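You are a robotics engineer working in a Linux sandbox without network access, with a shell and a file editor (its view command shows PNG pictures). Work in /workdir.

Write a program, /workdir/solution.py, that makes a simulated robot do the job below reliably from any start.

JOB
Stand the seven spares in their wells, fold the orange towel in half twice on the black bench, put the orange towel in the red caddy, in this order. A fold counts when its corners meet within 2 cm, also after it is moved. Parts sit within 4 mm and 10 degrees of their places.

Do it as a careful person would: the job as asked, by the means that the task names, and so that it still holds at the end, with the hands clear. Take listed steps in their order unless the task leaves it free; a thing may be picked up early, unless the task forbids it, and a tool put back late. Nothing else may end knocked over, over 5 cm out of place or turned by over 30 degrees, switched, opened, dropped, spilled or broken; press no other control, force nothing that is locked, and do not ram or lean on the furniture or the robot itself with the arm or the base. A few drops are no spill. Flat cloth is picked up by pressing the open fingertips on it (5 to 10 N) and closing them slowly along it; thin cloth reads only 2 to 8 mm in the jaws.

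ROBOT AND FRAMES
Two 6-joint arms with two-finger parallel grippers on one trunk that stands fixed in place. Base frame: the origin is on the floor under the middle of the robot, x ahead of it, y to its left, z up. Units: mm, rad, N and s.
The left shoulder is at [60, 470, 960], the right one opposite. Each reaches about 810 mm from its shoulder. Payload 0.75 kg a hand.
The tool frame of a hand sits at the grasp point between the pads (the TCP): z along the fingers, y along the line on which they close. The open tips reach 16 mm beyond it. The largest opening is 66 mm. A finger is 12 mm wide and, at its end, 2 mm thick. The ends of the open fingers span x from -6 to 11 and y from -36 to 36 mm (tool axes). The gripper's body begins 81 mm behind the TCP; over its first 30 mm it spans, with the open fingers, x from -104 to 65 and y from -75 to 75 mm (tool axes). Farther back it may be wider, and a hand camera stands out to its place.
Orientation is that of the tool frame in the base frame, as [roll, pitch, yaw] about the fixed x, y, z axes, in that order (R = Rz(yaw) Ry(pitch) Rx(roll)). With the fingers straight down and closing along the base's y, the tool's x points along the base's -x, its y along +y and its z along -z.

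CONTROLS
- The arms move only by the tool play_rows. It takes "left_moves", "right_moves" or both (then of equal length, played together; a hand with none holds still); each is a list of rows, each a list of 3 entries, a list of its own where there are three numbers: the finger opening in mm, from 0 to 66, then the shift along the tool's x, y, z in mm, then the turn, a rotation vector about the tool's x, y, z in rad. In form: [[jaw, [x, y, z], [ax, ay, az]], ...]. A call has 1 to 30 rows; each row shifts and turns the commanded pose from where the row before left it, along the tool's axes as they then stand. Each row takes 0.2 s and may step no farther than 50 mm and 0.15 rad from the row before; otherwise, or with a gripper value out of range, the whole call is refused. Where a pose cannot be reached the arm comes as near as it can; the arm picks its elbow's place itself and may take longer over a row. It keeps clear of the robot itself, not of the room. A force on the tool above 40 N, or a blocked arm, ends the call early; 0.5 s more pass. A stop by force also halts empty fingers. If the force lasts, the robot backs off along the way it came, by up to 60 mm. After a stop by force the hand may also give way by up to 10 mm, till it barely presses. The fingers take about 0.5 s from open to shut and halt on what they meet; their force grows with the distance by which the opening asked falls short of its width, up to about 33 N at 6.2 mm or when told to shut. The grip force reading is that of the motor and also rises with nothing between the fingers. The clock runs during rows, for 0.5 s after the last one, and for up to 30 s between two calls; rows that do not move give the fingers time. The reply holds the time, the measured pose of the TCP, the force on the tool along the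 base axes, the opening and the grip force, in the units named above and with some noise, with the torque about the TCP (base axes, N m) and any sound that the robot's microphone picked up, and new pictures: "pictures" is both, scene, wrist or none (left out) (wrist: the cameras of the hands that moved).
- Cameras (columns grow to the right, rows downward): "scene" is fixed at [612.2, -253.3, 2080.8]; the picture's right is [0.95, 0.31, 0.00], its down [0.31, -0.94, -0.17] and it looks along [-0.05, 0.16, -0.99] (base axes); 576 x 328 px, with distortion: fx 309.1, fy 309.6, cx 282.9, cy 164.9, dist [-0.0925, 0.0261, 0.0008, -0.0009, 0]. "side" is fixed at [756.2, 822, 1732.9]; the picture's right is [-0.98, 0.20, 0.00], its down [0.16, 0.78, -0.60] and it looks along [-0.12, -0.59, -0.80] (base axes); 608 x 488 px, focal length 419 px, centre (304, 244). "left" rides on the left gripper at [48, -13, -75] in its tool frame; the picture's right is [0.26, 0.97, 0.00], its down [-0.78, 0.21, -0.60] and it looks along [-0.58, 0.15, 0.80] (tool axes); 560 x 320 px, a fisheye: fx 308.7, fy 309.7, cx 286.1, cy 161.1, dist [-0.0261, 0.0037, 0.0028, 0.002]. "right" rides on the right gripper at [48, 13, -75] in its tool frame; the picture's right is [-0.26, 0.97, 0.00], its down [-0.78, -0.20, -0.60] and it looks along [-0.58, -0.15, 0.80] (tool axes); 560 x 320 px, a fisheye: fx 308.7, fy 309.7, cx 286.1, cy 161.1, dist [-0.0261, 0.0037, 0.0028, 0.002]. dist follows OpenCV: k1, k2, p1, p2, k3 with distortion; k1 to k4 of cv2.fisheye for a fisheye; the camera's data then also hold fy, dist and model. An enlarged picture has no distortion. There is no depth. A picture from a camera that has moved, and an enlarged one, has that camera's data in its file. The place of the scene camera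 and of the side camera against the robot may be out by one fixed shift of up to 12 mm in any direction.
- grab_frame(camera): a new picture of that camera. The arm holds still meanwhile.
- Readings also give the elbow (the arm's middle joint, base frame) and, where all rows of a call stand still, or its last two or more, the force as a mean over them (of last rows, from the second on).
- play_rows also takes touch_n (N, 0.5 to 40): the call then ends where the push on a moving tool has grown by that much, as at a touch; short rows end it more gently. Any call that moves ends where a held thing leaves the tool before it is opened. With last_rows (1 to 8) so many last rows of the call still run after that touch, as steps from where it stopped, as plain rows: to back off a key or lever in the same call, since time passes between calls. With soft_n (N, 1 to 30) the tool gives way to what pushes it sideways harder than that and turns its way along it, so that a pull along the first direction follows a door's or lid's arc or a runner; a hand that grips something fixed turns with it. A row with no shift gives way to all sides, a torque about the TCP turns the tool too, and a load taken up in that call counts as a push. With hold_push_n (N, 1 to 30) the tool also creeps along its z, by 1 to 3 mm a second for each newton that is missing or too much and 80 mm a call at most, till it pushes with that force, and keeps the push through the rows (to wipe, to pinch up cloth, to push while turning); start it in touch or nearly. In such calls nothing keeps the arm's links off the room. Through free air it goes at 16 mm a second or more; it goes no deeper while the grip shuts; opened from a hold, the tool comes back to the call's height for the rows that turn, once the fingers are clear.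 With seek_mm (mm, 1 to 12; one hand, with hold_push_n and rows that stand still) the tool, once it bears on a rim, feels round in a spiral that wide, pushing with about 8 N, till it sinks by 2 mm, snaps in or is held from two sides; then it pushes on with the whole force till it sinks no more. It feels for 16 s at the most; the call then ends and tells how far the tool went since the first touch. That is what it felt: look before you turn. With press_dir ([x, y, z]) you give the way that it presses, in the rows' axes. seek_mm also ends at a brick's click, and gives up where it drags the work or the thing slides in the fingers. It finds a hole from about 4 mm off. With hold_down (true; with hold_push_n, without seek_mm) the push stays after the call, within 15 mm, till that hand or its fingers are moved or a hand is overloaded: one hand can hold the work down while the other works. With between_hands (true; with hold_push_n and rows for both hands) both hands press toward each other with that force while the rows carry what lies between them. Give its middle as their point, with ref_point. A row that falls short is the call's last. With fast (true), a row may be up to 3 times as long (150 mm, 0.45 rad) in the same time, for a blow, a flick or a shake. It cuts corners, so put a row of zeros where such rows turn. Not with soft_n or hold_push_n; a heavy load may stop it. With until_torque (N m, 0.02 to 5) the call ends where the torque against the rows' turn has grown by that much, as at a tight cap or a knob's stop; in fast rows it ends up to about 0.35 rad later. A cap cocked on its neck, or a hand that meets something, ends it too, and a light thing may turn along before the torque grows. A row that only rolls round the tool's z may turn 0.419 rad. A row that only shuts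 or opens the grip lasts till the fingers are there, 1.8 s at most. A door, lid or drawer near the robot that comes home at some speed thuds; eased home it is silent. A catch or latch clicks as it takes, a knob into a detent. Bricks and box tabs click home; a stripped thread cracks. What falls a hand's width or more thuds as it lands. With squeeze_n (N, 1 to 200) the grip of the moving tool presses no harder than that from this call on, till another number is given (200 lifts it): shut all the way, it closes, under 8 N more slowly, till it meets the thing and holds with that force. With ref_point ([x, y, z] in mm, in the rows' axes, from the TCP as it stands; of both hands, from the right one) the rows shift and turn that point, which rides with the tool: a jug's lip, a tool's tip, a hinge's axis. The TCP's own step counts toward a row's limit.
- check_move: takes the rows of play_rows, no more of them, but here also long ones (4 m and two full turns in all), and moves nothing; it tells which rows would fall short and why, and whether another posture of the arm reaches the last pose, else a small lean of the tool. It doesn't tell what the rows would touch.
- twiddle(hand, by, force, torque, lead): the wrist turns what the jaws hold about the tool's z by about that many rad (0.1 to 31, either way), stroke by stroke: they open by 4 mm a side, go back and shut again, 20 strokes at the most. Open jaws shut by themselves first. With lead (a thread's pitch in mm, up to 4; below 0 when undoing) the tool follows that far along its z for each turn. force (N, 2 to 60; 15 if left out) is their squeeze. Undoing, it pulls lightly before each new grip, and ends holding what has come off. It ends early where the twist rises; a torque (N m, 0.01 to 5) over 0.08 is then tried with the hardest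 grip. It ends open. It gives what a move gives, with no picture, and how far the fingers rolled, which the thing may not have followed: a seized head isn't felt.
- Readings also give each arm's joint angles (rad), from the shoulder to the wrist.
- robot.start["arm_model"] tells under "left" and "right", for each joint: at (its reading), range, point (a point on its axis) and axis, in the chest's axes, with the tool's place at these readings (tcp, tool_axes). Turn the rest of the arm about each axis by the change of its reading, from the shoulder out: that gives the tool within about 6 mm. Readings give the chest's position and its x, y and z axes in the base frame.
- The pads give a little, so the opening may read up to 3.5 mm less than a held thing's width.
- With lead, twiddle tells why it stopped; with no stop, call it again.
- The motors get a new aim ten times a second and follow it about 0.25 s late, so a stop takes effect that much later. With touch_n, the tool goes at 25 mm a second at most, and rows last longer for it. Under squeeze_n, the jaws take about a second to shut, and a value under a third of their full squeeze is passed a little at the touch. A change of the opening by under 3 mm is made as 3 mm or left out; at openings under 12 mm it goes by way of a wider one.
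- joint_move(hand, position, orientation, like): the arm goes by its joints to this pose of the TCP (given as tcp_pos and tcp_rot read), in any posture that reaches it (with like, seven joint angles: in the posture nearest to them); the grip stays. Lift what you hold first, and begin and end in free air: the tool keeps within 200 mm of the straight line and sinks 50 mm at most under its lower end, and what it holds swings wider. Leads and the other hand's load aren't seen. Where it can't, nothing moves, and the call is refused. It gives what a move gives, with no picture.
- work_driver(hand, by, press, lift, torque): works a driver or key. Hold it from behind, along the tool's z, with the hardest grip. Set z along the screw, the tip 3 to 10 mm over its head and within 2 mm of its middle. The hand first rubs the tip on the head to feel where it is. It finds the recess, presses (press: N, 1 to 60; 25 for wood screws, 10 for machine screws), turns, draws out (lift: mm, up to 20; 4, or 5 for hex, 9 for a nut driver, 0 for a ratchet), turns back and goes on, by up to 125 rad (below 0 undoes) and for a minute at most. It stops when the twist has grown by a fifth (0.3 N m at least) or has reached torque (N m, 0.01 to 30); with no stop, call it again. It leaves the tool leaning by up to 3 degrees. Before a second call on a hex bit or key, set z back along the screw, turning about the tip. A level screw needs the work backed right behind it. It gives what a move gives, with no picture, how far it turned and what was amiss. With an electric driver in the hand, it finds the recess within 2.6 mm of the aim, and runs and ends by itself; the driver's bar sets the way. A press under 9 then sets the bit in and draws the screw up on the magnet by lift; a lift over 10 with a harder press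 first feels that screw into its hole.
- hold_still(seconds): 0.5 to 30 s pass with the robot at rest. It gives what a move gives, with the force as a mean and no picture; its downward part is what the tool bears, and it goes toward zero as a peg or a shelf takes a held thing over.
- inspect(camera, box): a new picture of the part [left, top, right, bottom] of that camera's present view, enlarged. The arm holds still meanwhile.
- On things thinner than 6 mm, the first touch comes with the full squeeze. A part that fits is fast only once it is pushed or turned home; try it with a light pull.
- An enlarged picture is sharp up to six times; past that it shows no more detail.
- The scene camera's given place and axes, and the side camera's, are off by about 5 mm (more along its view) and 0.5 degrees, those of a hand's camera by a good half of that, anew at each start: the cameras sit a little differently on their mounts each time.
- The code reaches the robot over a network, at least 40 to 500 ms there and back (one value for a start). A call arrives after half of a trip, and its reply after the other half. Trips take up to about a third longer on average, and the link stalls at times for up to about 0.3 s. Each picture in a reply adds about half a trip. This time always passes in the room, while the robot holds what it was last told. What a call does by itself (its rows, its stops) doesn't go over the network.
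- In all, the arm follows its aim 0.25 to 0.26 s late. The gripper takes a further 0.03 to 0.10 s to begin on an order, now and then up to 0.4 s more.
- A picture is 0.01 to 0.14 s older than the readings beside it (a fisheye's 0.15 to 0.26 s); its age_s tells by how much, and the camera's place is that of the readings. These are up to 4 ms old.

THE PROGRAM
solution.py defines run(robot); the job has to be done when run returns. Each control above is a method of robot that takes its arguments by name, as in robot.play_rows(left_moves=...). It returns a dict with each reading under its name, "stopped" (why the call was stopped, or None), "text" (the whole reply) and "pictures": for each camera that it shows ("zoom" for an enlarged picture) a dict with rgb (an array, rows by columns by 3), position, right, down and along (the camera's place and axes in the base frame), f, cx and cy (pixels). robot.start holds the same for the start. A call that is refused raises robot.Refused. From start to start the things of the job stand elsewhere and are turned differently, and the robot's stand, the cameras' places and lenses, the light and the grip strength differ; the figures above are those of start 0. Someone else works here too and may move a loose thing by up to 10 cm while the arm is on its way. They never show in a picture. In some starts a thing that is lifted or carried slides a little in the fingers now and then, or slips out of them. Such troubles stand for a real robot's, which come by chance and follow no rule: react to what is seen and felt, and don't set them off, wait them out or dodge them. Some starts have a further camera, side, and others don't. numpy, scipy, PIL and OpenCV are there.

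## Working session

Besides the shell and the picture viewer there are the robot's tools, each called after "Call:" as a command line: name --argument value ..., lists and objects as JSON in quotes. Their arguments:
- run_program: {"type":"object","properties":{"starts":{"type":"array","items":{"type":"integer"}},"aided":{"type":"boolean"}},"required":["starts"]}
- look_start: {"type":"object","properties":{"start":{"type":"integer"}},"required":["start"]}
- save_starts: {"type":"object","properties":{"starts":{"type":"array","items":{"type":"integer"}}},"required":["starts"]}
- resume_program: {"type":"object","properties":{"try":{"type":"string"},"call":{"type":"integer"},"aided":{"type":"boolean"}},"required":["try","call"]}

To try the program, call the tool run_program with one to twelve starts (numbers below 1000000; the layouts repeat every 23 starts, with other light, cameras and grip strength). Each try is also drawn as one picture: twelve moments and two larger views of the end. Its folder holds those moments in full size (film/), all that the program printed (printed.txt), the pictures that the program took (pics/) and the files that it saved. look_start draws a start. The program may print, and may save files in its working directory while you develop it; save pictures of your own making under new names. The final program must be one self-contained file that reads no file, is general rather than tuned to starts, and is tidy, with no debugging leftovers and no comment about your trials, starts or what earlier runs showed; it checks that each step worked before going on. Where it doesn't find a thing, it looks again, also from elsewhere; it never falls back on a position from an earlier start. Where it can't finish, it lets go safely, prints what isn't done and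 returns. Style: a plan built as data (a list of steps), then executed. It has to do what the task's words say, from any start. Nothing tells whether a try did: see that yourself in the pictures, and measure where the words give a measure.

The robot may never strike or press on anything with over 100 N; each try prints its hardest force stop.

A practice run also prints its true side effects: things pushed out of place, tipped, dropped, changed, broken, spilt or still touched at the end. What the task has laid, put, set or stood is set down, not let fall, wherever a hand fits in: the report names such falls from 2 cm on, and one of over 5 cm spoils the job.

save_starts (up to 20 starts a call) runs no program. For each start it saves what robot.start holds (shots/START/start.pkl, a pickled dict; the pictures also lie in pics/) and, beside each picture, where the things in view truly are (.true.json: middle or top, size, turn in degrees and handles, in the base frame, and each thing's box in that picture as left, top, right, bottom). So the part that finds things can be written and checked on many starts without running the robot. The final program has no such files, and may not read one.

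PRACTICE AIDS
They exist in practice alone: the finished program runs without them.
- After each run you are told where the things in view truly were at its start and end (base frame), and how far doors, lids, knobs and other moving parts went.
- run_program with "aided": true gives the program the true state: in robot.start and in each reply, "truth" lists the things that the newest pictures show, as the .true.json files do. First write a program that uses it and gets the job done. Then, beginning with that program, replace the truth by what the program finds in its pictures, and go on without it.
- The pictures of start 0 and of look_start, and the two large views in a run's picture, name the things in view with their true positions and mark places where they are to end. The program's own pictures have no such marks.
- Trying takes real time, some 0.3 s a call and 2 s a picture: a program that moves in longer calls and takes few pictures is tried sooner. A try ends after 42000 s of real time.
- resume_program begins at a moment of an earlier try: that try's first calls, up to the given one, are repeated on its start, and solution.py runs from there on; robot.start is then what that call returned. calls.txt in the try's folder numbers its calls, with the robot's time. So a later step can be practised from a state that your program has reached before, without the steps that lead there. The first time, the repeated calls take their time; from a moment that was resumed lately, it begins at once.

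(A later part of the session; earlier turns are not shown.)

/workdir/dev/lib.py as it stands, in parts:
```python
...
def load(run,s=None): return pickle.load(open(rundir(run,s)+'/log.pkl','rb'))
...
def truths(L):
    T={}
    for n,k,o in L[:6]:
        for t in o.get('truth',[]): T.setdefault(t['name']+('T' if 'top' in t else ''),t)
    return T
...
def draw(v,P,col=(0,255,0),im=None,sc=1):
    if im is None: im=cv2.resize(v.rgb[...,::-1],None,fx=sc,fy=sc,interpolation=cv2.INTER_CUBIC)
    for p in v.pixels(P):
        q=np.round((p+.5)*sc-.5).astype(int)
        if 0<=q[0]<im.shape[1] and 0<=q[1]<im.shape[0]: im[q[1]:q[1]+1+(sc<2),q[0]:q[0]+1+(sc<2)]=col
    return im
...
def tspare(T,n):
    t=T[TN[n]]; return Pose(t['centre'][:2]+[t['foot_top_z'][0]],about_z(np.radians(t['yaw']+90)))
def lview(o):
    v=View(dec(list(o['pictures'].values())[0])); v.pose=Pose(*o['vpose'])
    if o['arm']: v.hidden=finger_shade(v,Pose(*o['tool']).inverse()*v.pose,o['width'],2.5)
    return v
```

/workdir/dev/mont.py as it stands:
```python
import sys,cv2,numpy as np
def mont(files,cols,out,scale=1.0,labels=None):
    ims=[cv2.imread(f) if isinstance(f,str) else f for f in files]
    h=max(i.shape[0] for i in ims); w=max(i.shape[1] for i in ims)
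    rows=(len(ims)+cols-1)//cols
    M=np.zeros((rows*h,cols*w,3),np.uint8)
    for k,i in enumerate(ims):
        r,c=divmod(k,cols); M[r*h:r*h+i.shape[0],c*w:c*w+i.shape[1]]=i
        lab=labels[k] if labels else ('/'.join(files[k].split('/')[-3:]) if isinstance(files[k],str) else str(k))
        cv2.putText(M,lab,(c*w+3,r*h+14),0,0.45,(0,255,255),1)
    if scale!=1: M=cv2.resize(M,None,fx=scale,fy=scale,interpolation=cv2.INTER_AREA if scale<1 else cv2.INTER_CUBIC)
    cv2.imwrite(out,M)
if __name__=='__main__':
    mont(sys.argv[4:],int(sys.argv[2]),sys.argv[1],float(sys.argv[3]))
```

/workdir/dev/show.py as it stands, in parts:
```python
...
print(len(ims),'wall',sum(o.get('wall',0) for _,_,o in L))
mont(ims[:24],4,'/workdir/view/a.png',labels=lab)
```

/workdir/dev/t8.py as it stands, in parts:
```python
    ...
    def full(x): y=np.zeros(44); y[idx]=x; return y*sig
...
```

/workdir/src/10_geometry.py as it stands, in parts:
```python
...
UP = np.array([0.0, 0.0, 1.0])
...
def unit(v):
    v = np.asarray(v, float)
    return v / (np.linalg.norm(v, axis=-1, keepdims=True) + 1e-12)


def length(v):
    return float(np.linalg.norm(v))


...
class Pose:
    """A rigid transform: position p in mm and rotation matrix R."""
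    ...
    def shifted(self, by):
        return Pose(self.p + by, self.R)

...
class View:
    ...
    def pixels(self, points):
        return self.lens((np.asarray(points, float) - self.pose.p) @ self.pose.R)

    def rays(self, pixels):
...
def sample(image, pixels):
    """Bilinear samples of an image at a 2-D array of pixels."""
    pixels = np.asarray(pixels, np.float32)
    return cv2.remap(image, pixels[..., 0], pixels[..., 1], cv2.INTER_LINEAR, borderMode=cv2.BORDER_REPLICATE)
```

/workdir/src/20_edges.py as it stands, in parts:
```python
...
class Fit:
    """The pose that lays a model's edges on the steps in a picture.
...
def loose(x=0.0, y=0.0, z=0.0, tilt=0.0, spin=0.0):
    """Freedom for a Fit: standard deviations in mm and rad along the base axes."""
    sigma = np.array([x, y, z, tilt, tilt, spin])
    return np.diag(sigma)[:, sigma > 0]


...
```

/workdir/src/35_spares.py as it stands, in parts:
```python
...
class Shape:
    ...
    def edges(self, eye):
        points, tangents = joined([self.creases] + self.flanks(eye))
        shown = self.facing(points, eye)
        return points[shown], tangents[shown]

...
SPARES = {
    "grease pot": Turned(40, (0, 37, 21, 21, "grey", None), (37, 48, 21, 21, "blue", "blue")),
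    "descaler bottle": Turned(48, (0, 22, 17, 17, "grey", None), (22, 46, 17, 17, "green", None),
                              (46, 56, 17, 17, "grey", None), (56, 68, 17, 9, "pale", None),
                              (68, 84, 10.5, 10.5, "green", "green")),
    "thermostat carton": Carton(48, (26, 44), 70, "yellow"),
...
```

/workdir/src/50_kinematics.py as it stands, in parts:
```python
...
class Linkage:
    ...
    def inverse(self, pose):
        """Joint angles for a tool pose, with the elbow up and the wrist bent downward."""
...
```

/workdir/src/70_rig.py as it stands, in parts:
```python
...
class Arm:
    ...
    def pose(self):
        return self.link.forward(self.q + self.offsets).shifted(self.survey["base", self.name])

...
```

Call:
run_program --starts '[22,11]' --aided true

```text
start 22: the program ran to its end; ended at 139 s after 73 calls; force stops 0; side effects: none; picture: runs/010_start22/film.png
truly, at the start (base frame, mm): grease pot middle [652.0, 312.0, 770.0], turned -127.0 degrees; small descaler bottle middle [694.0, 390.0, 788.0], turned 124.0 degrees; yellow thermostat carton middle [451.0, 408.0, 781.0], turned -94.0 degrees; drain valve middle [582.0, 460.0, 774.0], turned 62.0 degrees; anode rod middle [539.0, 402.0, 795.0], turned -84.0 degrees; sealant stick middle [496.0, 313.0, 782.0], turned 121.0 degrees; blue lamp carton middle [417.0, 506.0, 774.0], turned -98.0 degrees; orange towel middle [464.0, 3.0, 751.0], its own corners [[330.0, -192.0, 749.0], [583.0, -199.0, 751.0], [593.0, 199.0, 749.0], [349.0, 206.0, 749.0]], 97% lying open; black bench top [649.0, -23.0, 746.0], turned -89.0 degrees; red caddy top [520.0, -421.0, 750.0], turned -89.0 degrees; red caddy middle [520.0, -385.0, 761.0], turned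 -89.0 degrees
truly, at the end (base frame, mm): grease pot middle [652.0, 312.0, 770.0], turned -127.0 degrees; small descaler bottle middle [694.0, 390.0, 788.0], turned 124.0 degrees; yellow thermostat carton middle [451.0, 408.0, 781.0], turned -94.0 degrees; drain valve middle [582.0, 460.0, 774.0], turned 62.0 degrees; anode rod middle [539.0, 402.0, 795.0], turned -84.0 degrees; sealant stick middle [496.0, 313.0, 782.0], turned 121.0 degrees; blue lamp carton middle [417.0, 506.0, 774.0], turned -98.0 degrees; orange towel middle [464.0, 3.0, 751.0], its own corners [[330.0, -192.0, 749.0], [583.0, -199.0, 751.0], [593.0, 199.0, 749.0], [349.0, 206.0, 749.0]], 97% lying open; black bench top [649.0, -23.0, 746.0], turned -89.0 degrees; red caddy top [520.0, -421.0, 750.0], turned -89.0 degrees; rumpled blue t-shirt middle [552.0, 1011.0, 756.0], its own corners (two of the hem, then the upper outer ends) [[691.0, 1245.0, 748.0], [553.0, 1425.0, 749.0], [339.0, 1002.0, 753.0], [709.0, 674.0, 747.0]], the middle of its top edge [364.0, 804.0, 748.0], 53% lying open

start 11: the program ran to its end; ended at 136 s after 72 calls; force stops 0; side effects: none; picture: runs/010_start11/film.png
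truly, at the start (base frame, mm): grease pot middle [567.0, 523.0, 768.0], turned 147.0 degrees; small descaler bottle middle [474.0, 415.0, 786.0], turned -117.0 degrees; yellow thermostat carton middle [655.0, 282.0, 779.0], turned -20.0 degrees; drain valve middle [536.0, 438.0, 772.0], turned -95.0 degrees; anode rod middle [433.0, 334.0, 793.0], turned -82.0 degrees; sealant stick middle [549.0, 342.0, 780.0], turned 52.0 degrees; blue lamp carton middle [484.0, 287.0, 772.0], turned 25.0 degrees; orange towel middle [526.0, 26.0, 749.0], its own corners [[421.0, -187.0, 747.0], [672.0, -158.0, 749.0], [625.0, 237.0, 747.0], [383.0, 210.0, 747.0]], 97% lying open; black bench top [651.0, 5.0, 744.0], turned -88.0 degrees; red caddy top [527.0, -395.0, 748.0], turned -88.0 degrees
truly, at the end (base frame, mm): grease pot middle [567.0, 523.0, 768.0], turned 147.0 degrees; small descaler bottle middle [474.0, 415.0, 786.0], turned -117.0 degrees; yellow thermostat carton middle [655.0, 282.0, 779.0], turned -20.0 degrees; drain valve middle [536.0, 438.0, 772.0], turned -95.0 degrees; anode rod middle [433.0, 334.0, 793.0], turned -82.0 degrees; sealant stick middle [549.0, 342.0, 780.0], turned 52.0 degrees; blue lamp carton middle [484.0, 287.0, 772.0], turned 25.0 degrees; orange towel middle [526.0, 26.0, 749.0], its own corners [[421.0, -187.0, 747.0], [672.0, -158.0, 749.0], [625.0, 237.0, 747.0], [383.0, 210.0, 747.0]], 97% lying open; black bench top [651.0, 5.0, 744.0], turned -88.0 degrees; red caddy top [527.0, -395.0, 748.0], turned -88.0 degrees
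```

```bash
cd /workdir/dev; cat > t10.py <<'E'
from lib import *
best={}
for s in (22,11):
    L=load(10,s); T=truths(L)
    for n,k,o in L:
        if o.get('what') in SPARES:
            nm=o['what']; sh=SPARES[nm]; v=lview(o); P=tspare(T,nm); P.p[2]=o['bench']
            f=max([Fit(v,sh.edges,P.shifted([a,b,0]),loose(8,8,1,0.005,.03),(30,20,12,8,4,3)) for a in(-5,0,5) for b in (-5,0,5)],key=lambda f:f.score); print(s,nm,round(f.score,2),f.pose.p-P.p)
            c=f.pose([0,0,sh.height/2]); d=unit(c-v.pose.p); x=unit(np.cross(d,UP)); y=np.cross(d,x)
            u=copy.copy(v); u.pose=Pose(v.pose.p,np.column_stack([x,y,d])); u.focal=np.full(2,length(c-v.pose.p)*5.5); u.centre=np.array([140,290.]); 
            g=np.stack(np.meshgrid(np.arange(280.),np.arange(580.)),-1); u.rgb=sample(v.rgb,v.pixels(v.pose.p+u.rays(g)*300)); u.rgb=(255*(u.rgb/255)**.7).astype(np.uint8)
            best.setdefault(nm,[]).append((f.score,draw(u,f.pose(sh.edges(f.pose.inverse()(v.pose.p))[0]))))
ims=[b[1] for n in best for b in sorted(best[n],key=lambda b:-b[0])[:(1 if 'carton' in n else 2)]]
mont(ims,6,'/workdir/view/a.png')
E
python3 t10.py
```

```text
22 grease pot 0.28 [-2.85  2.2  -0.62]
22 grease pot 0.29 [-1.6   6.05 -0.44]
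22 descaler bottle 0.29 [ 0.05  4.84 -0.84]
22 descaler bottle 0.31 [ 1.53  3.38 -1.29]
22 thermostat carton 0.59 [ 0.06  1.58 -1.82]
22 thermostat carton 0.65 [-1.6   1.5  -2.04]
22 drain valve 0.16 [-2.51  1.59 -0.87]
22 drain valve 0.25 [ 0.13  3.49 -1.8 ]
22 anode rod 0.48 [-1.88  2.06 -0.39]
22 anode rod 0.39 [ 0.1   3.57 -0.89]
22 sealant stick 0.27 [-0.7   4.89  0.16]
22 sealant stick 0.35 [-2.06 -1.14 -0.07]
22 lamp carton 0.49 [-2.96 -4.38  1.01]
22 lamp carton 0.62 [-1.92  1.27 -2.09]
11 grease pot 0.26 [ 3.26 -1.74 -0.46]
11 grease pot 0.26 [ 2.19  3.78 -0.57]
11 descaler bottle 0.26 [ 4.01  3.12 -0.66]
11 descaler bottle 0.24 [ 5.45 -0.04 -0.6 ]
11 thermostat carton 0.62 [ 6.74  1.78 -1.77]
11 thermostat carton 0.62 [ 6.43  0.52 -1.74]
11 drain valve 0.14 [ 1.56 -0.46 -0.4 ]
11 drain valve 0.18 [ 3.78  3.58 -1.38]
11 anode rod 0.41 [ 3.8   4.87 -0.67]
11 anode rod 0.4 [ 5.28  0.64 -0.73]
11 sealant stick 0.35 [ 2.3  -0.88  0.34]
11 sealant stick 0.3 [ 4.68  3.74 -0.49]
11 lamp carton 0.56 [ 5.57  3.37 -1.78]
11 lamp carton 0.42 [ 4.44  0.74 -1.5 ]
```

View /workdir/view/a.png

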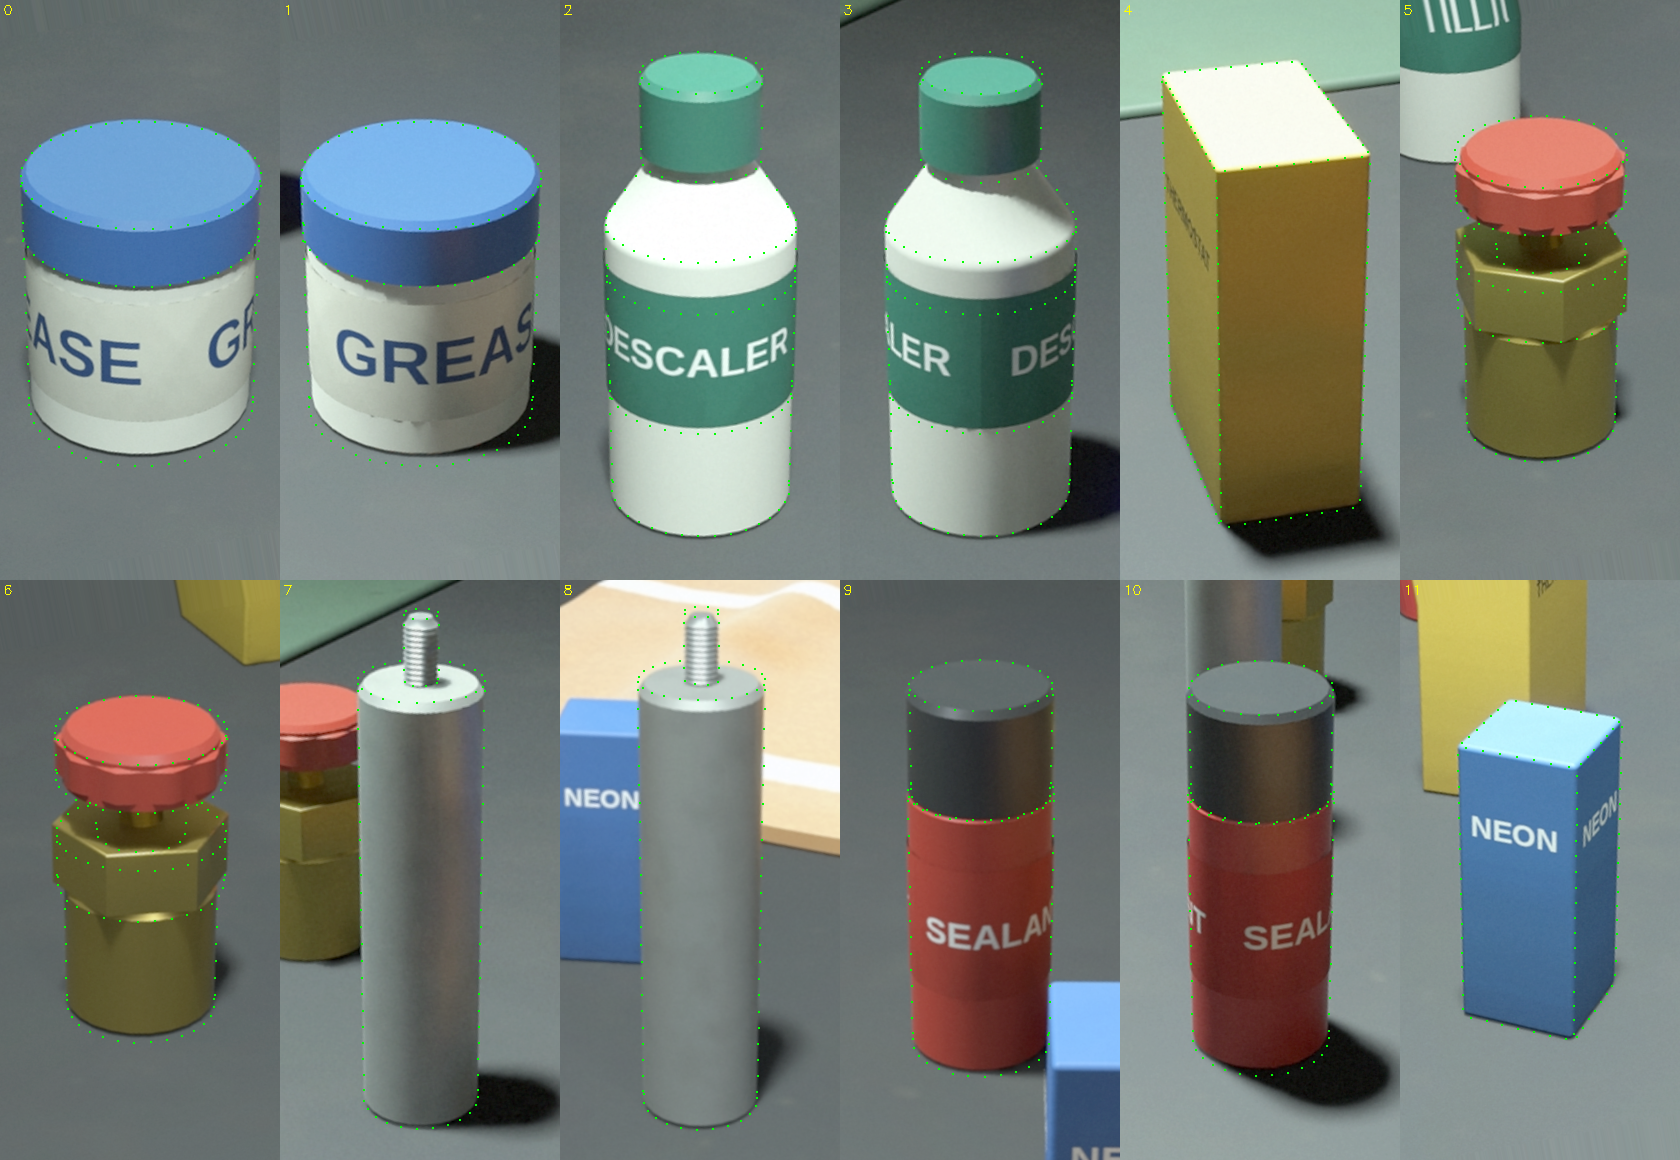

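```bash
cd /workdir; ls; ls src dev runs; wc -l src/*.py; cat mk.sh
```

```text
__pycache__
dev
mk.sh
pics
runs
shots
solution.py
src
start0
view
dev:
cal.pkl
cal2.pkl
cal3.pkl
ed.py
kin0.py
lib.py
mont.py
show.py
sum.py
t1.py
t10.py
t2.py
t3.py
t4.py
t5.py
t6.py
t7.py
t7b.py
t8.py
t9.py
x1.py
x2.py
x3.py
x4.py
x5.py
x6.py
x_base.py
x_towel.py

runs:
002_start1
004_start21
005_start0
006_start1
006_start19
006_start3
006_start4
006_start6
007_start4
008_start16
008_start21
008_start4
009_start21
010_start11
010_start22

src:
00_head.py
10_geometry.py
20_edges.py
30_caddy.py
35_spares.py
40_fingers.py
50_kinematics.py
60_survey.py
70_rig.py
80_scene.py
   11 src/00_head.py
  137 src/10_geometry.py
  141 src/20_edges.py
  104 src/30_caddy.py
  117 src/35_spares.py
   20 src/40_fingers.py
   62 src/50_kinematics.py
  126 src/60_survey.py
  216 src/70_rig.py
  104 src/80_scene.py
 1038 total
#!/bin/bash
cd /workdir; cat src/*.py dev/x_base.py dev/$1 > solution.py; python3 -m py_compile solution.py
```

```bash
cd /workdir; cat src/00_head.py src/10_geometry.py src/20_edges.py
```

```text
import copy
import itertools
import math

import cv2
import numpy as np
from scipy import ndimage
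from scipy.linalg import block_diag
from scipy.optimize import least_squares, linear_sum_assignment
from scipy.spatial.transform import Rotation

# ---------------------------------------------------------------- geometry

UP = np.array([0.0, 0.0, 1.0])


def turn(vector):
    """Rotation matrix of a rotation vector."""
    return cv2.Rodrigues(np.asarray(vector, float))[0]


def turn_of(matrix):
    """Rotation vector of a rotation matrix."""
    return Rotation.from_matrix(matrix).as_rotvec()


def about_z(angle):
    c, s = math.cos(angle), math.sin(angle)
    return np.array([[c, -s, 0.0], [s, c, 0.0], [0.0, 0.0, 1.0]])


def unit(v):
    v = np.asarray(v, float)
    return v / (np.linalg.norm(v, axis=-1, keepdims=True) + 1e-12)


def length(v):
    return float(np.linalg.norm(v))


def wrap(angle, period=2 * math.pi):
    return (angle + period / 2) % period - period / 2


def heading(v):
    return math.atan2(v[1], v[0])


def level(angle):
    """Horizontal unit vector with this heading."""
    return np.array([math.cos(angle), math.sin(angle), 0.0])


def at_height(point, z):
    return np.array([point[0], point[1], z], float)


class Pose:
    """A rigid transform: position p in mm and rotation matrix R."""

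    def __init__(self, p=(0, 0, 0), R=None):
        self.p = np.array(p, float)
        self.R = np.eye(3) if R is None else np.array(R, float)

    def __mul__(self, other):
        return Pose(self.R @ other.p + self.p, self.R @ other.R)

    def __call__(self, points):
        return np.asarray(points, float) @ self.R.T + self.p

    def inverse(self):
        return Pose(-self.R.T @ self.p, self.R.T)

    def shifted(self, by):
        return Pose(self.p + by, self.R)

    def nudged(self, six):
        """Shifted by six[:3] and turned about its own origin by six[3:], in the outer axes."""
        return Pose(self.p + six[:3], turn(six[3:]) @ self.R)

    def minus(self, other):
        """The nudge that takes the other pose to this one."""
        return np.concatenate([self.p - other.p, turn_of(self.R @ other.R.T)])

    def toward(self, other, part):
        return self.nudged(other.minus(self) * part)


class View:
    """A picture with its lens and the pose of its camera."""

    def __init__(self, picture):
        self.rgb = np.ascontiguousarray(picture["rgb"])
        axes = np.column_stack([picture["right"], picture["down"], picture["along"]])
        self.pose = Pose(picture["position"], Rotation.from_matrix(axes).as_matrix())
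        self.focal = np.array([picture["f"], picture.get("fy", picture["f"])], float)
        self.centre = np.array([picture["cx"], picture["cy"]], float) - 0.5
        self.model = picture.get("model")
        self.dist = np.array(picture.get("dist", np.zeros(5)), float)
        self.size = np.array(self.rgb.shape[1::-1])

    def lens(self, local):
        """Pixels of points given in the camera's axes."""
        x, y, z = np.moveaxis(np.asarray(local, float), -1, 0)
        k = self.dist
        if self.model == "fisheye":
            r = np.hypot(x, y) + 1e-9
            angle = np.arctan2(r, z)
            a2 = np.minimum(angle, 1.6) ** 2
            scale = angle * (1 + a2 * (k[0] + a2 * (k[1] + a2 * (k[2] + a2 * k[3])))) / r
            u, v = x * scale, y * scale
        else:
            z = np.maximum(z, 1e-3)
            u, v = x / z, y / z
            if self.model:
                r2 = np.minimum(u * u + v * v, 4.0)
                scale = 1 + r2 * (k[0] + r2 * (k[1] + r2 * k[4]))
                u, v = (u * scale + 2 * k[2] * u * v + k[3] * (r2 + 2 * u * u),
                        v * scale + k[2] * (r2 + 2 * v * v) + 2 * k[3] * u * v)
        return np.stack([u, v], -1) * self.focal + self.centre

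    def pixels(self, points):
        return self.lens((np.asarray(points, float) - self.pose.p) @ self.pose.R)

    def rays(self, pixels):
        flat = ((np.asarray(pixels, float) - self.centre) / self.focal).reshape(-1, 1, 2)
        if self.model == "fisheye":
            flat = cv2.fisheye.undistortPoints(flat, np.eye(3), self.dist[:4])
        elif self.model:
            flat = cv2.undistortPoints(flat, np.eye(3), self.dist)
        local = np.column_stack([flat.reshape(-1, 2), np.ones(len(flat))])
        return unit(local @ self.pose.R.T).reshape(np.shape(pixels)[:-1] + (3,))

    def on_plane(self, pixels, z):
        """Where the rays through these pixels meet the level plane at height z."""
        rays = self.rays(pixels)
        return self.pose.p + rays * ((z - self.pose.p[2]) / rays[..., 2:])

    def holds(self, pixels, margin=0):
        return np.all((pixels >= margin) & (pixels <= self.size - 1 - margin), axis=-1)


def sample(image, pixels):
    """Bilinear samples of an image at a 2-D array of pixels."""
    pixels = np.asarray(pixels, np.float32)
    return cv2.remap(image, pixels[..., 0], pixels[..., 1], cv2.INTER_LINEAR, borderMode=cv2.BORDER_REPLICATE)


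# ---------------------------------------------------------------- fitting outlines to pictures

GAMMA = 1.8


def tones(view):
    """The picture as lightness and two colour contrasts, in nearly linear light."""
    if not hasattr(view, "tones"):
        r, g, b = np.moveaxis(((view.rgb.astype(np.float32) + 12) / 255) ** GAMMA, -1, 0)
        view.tones = cv2.GaussianBlur(np.dstack([(r + g + b) / 3, 0.8 * (r - g), 0.4 * (r + g) - 0.8 * b]), (0, 0), 0.7)
    return view.tones


def redness(rgb):
    """How much of each pixel is the caddy's red, from 0 to 1."""
    r, g, b = np.moveaxis(cv2.GaussianBlur(rgb, (0, 0), 0.8).astype(np.float32), -1, 0)
    return np.clip(((r - np.maximum(g, b) - 0.8 * np.maximum(g - b, 0)) / (r + 25) - 0.08) / 0.15, 0, 1)


def in_sight(view, pixels, margin=3):
    """Which pixels lie in the picture and aren't hidden by the fingers."""
    ok = view.holds(pixels, margin)
    hidden = getattr(view, "hidden", None)
    if hidden is not None:
        at = np.clip(np.round(pixels), 0, view.size - 1).astype(int)
        ok &= hidden[at[..., 1], at[..., 0]] == 0
    return ok


def line_edge(a, b, step):
    a, b = np.asarray(a, float), np.asarray(b, float)
    n = max(1, int(round(length(b - a) / step)))
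    return a + np.outer((np.arange(n) + 0.5) / n, b - a), np.tile(unit(b - a), (n, 1))


def ring_edge(centre, radius, step):
    a = np.linspace(0, 2 * math.pi, max(8, int(2 * math.pi * radius / step)), endpoint=False)
    return (centre + radius * np.column_stack([np.cos(a), np.sin(a), 0 * a]),
            np.column_stack([-np.sin(a), np.cos(a), 0 * a]))


def joined(edges):
    return tuple(np.concatenate(column) for column in zip(*edges))


class EdgeProbe:
    """The steps in a picture found across a model's projected edges."""

    CHOICES = 4

    def __init__(self, view, points, tangents, reach):
        pixels = view.pixels(points)
        along = unit(view.pixels(points + 0.2 * tangents) - pixels)
        self.seen = in_sight(view, pixels)
        self.origin, self.normal = pixels, np.column_stack([-along[:, 1], along[:, 0]])
        offsets = np.arange(-reach - 1.5, reach + 1.6, 0.5)
        grid = pixels[:, None] + self.normal[:, None] * offsets[:, None]
        strips = [sample(tones(view), grid + along[:, None] * s) for s in (-1.5, 0.0, 1.5)]
        profile = sum(strips) / 3
        across = np.linalg.norm(profile[:, 2:] - profile[:, :-2], axis=-1)
        aslant = np.linalg.norm(strips[2] - strips[0], axis=-1)[:, 1:-1] / 3
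        before, here, after = across[:, :-2], across[:, 1:-1], across[:, 2:]
        peak = (here >= before) & (here > after) & in_sight(view, grid[:, 2:-2])
        light = profile[:, 2:-2, 0]
        grey = 255 * light ** (1 / GAMMA)
        step = (here - 1.2 * aslant[:, 1:-1]) * grey / (GAMMA * light)
        power = np.where(peak, np.maximum(step - 0.8, 0), 0) * 100 / (grey + 30)
        best = np.argsort(-power, axis=1)[:, :self.CHOICES]
        fine = offsets[2:-2] + 0.25 * (after - before) / np.maximum(2 * here - before - after, 1e-6)
        self.offset = np.clip(np.take_along_axis(fine, best, 1), -reach - 1, reach + 1)
        power = np.take_along_axis(power, best, 1)
        self.power = power / (power + 4.0) * self.seen[:, None]

    def gaps(self, pixels):
        return np.sum((pixels - self.origin) * self.normal, axis=1)

    def pull(self, pixels, blur):
        """For each point, the offset that the steps near it ask for, and how firmly."""
        weight = self.power * np.exp(-0.5 * ((self.offset - self.gaps(pixels)[:, None]) / blur) ** 2)
        best = np.argmax(weight, axis=1)[:, None]
        return np.take_along_axis(self.offset, best, 1)[:, 0], np.take_along_axis(weight, best, 1)[:, 0]


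class Fit:
    """The pose that lays a model's edges on the steps in a picture.

    edges(eye) gives the model's points and tangents as seen from a place in the model's axes.
    freedom holds, column by column, one standard deviation of each nudge that the anchor may take.
    """

    PROBE = np.array([0.01, 0.01, 0.01, 1e-4, 1e-4, 1e-4])

    def __init__(self, view, edges, anchor, freedom, reaches=(8, 4, 2.5), guess=None):
        x = np.linalg.lstsq(freedom, (guess or anchor).minus(anchor), rcond=None)[0]
        for reach in reaches:
            pose = anchor.nudged(freedom @ x)
            points, tangents = edges(pose.inverse()(view.pose.p))
            probe = EdgeProbe(view, pose(points), tangents @ pose.R.T, reach)
            for blur in (reach * 0.6, reach * 0.4, reach * 0.3):
                pose = anchor.nudged(freedom @ x)
                pixels = view.pixels(pose(points))
                goal, weight = probe.pull(pixels, blur)
                gap = probe.gaps(pixels)
                slope = np.column_stack([probe.gaps(view.pixels(pose.nudged(step)(points))) - gap
                                         for step in np.diag(self.PROBE)]) / self.PROBE
                firm = slope.T * weight / (2 * blur) ** 2
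                self.firmness, self.push = firm @ slope, firm @ (goal - gap)
                normal = np.eye(len(x)) + freedom.T @ self.firmness @ freedom
                step = np.linalg.solve(normal, freedom.T @ self.push - x)
                x = x + step
        self.view, self.pose = view, anchor.nudged(freedom @ x)
        self.push = self.push - self.firmness @ freedom @ step
        self.share = float(probe.seen.mean())
        self.score = float(weight.sum() / max(probe.seen.sum(), 20))
        self.spread = freedom @ np.linalg.inv(normal) @ freedom.T
        self.strain = length(x)


def loose(x=0.0, y=0.0, z=0.0, tilt=0.0, spin=0.0):
    """Freedom for a Fit: standard deviations in mm and rad along the base axes."""
    sigma = np.array([x, y, z, tilt, tilt, spin])
    return np.diag(sigma)[:, sigma > 0]


def best_nudge(view, image, points, weights, anchor, freedom, rounds=6, count=400):
    """Random search for the pose at which the weighted samples of an image at a model's points sum highest."""
    random = np.random.default_rng(0)
    arms, size = points @ anchor.R.T, freedom.shape[1]
    mean, root = np.zeros(size), 1.3 * np.eye(size)
    for _ in range(rounds):
        x = mean + random.standard_normal((count, size)) @ root.T
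        x[0] = mean
        six = x @ freedom.T
        moved = anchor.p + six[:, None, :3] + arms @ Rotation.from_rotvec(six[:, 3:]).as_matrix().transpose(0, 2, 1)
        pixels = view.pixels(moved)
        score = (sample(image, pixels) * in_sight(view, pixels)) @ weights - 0.002 * np.sum(x * x, axis=1)
        elite = x[np.argsort(-score)[:count // 12]]
        mean, root = elite.mean(axis=0), np.linalg.cholesky(1.3 * np.cov(elite.T) + 1e-6 * np.eye(size))
    return anchor.nudged(freedom @ mean)
```

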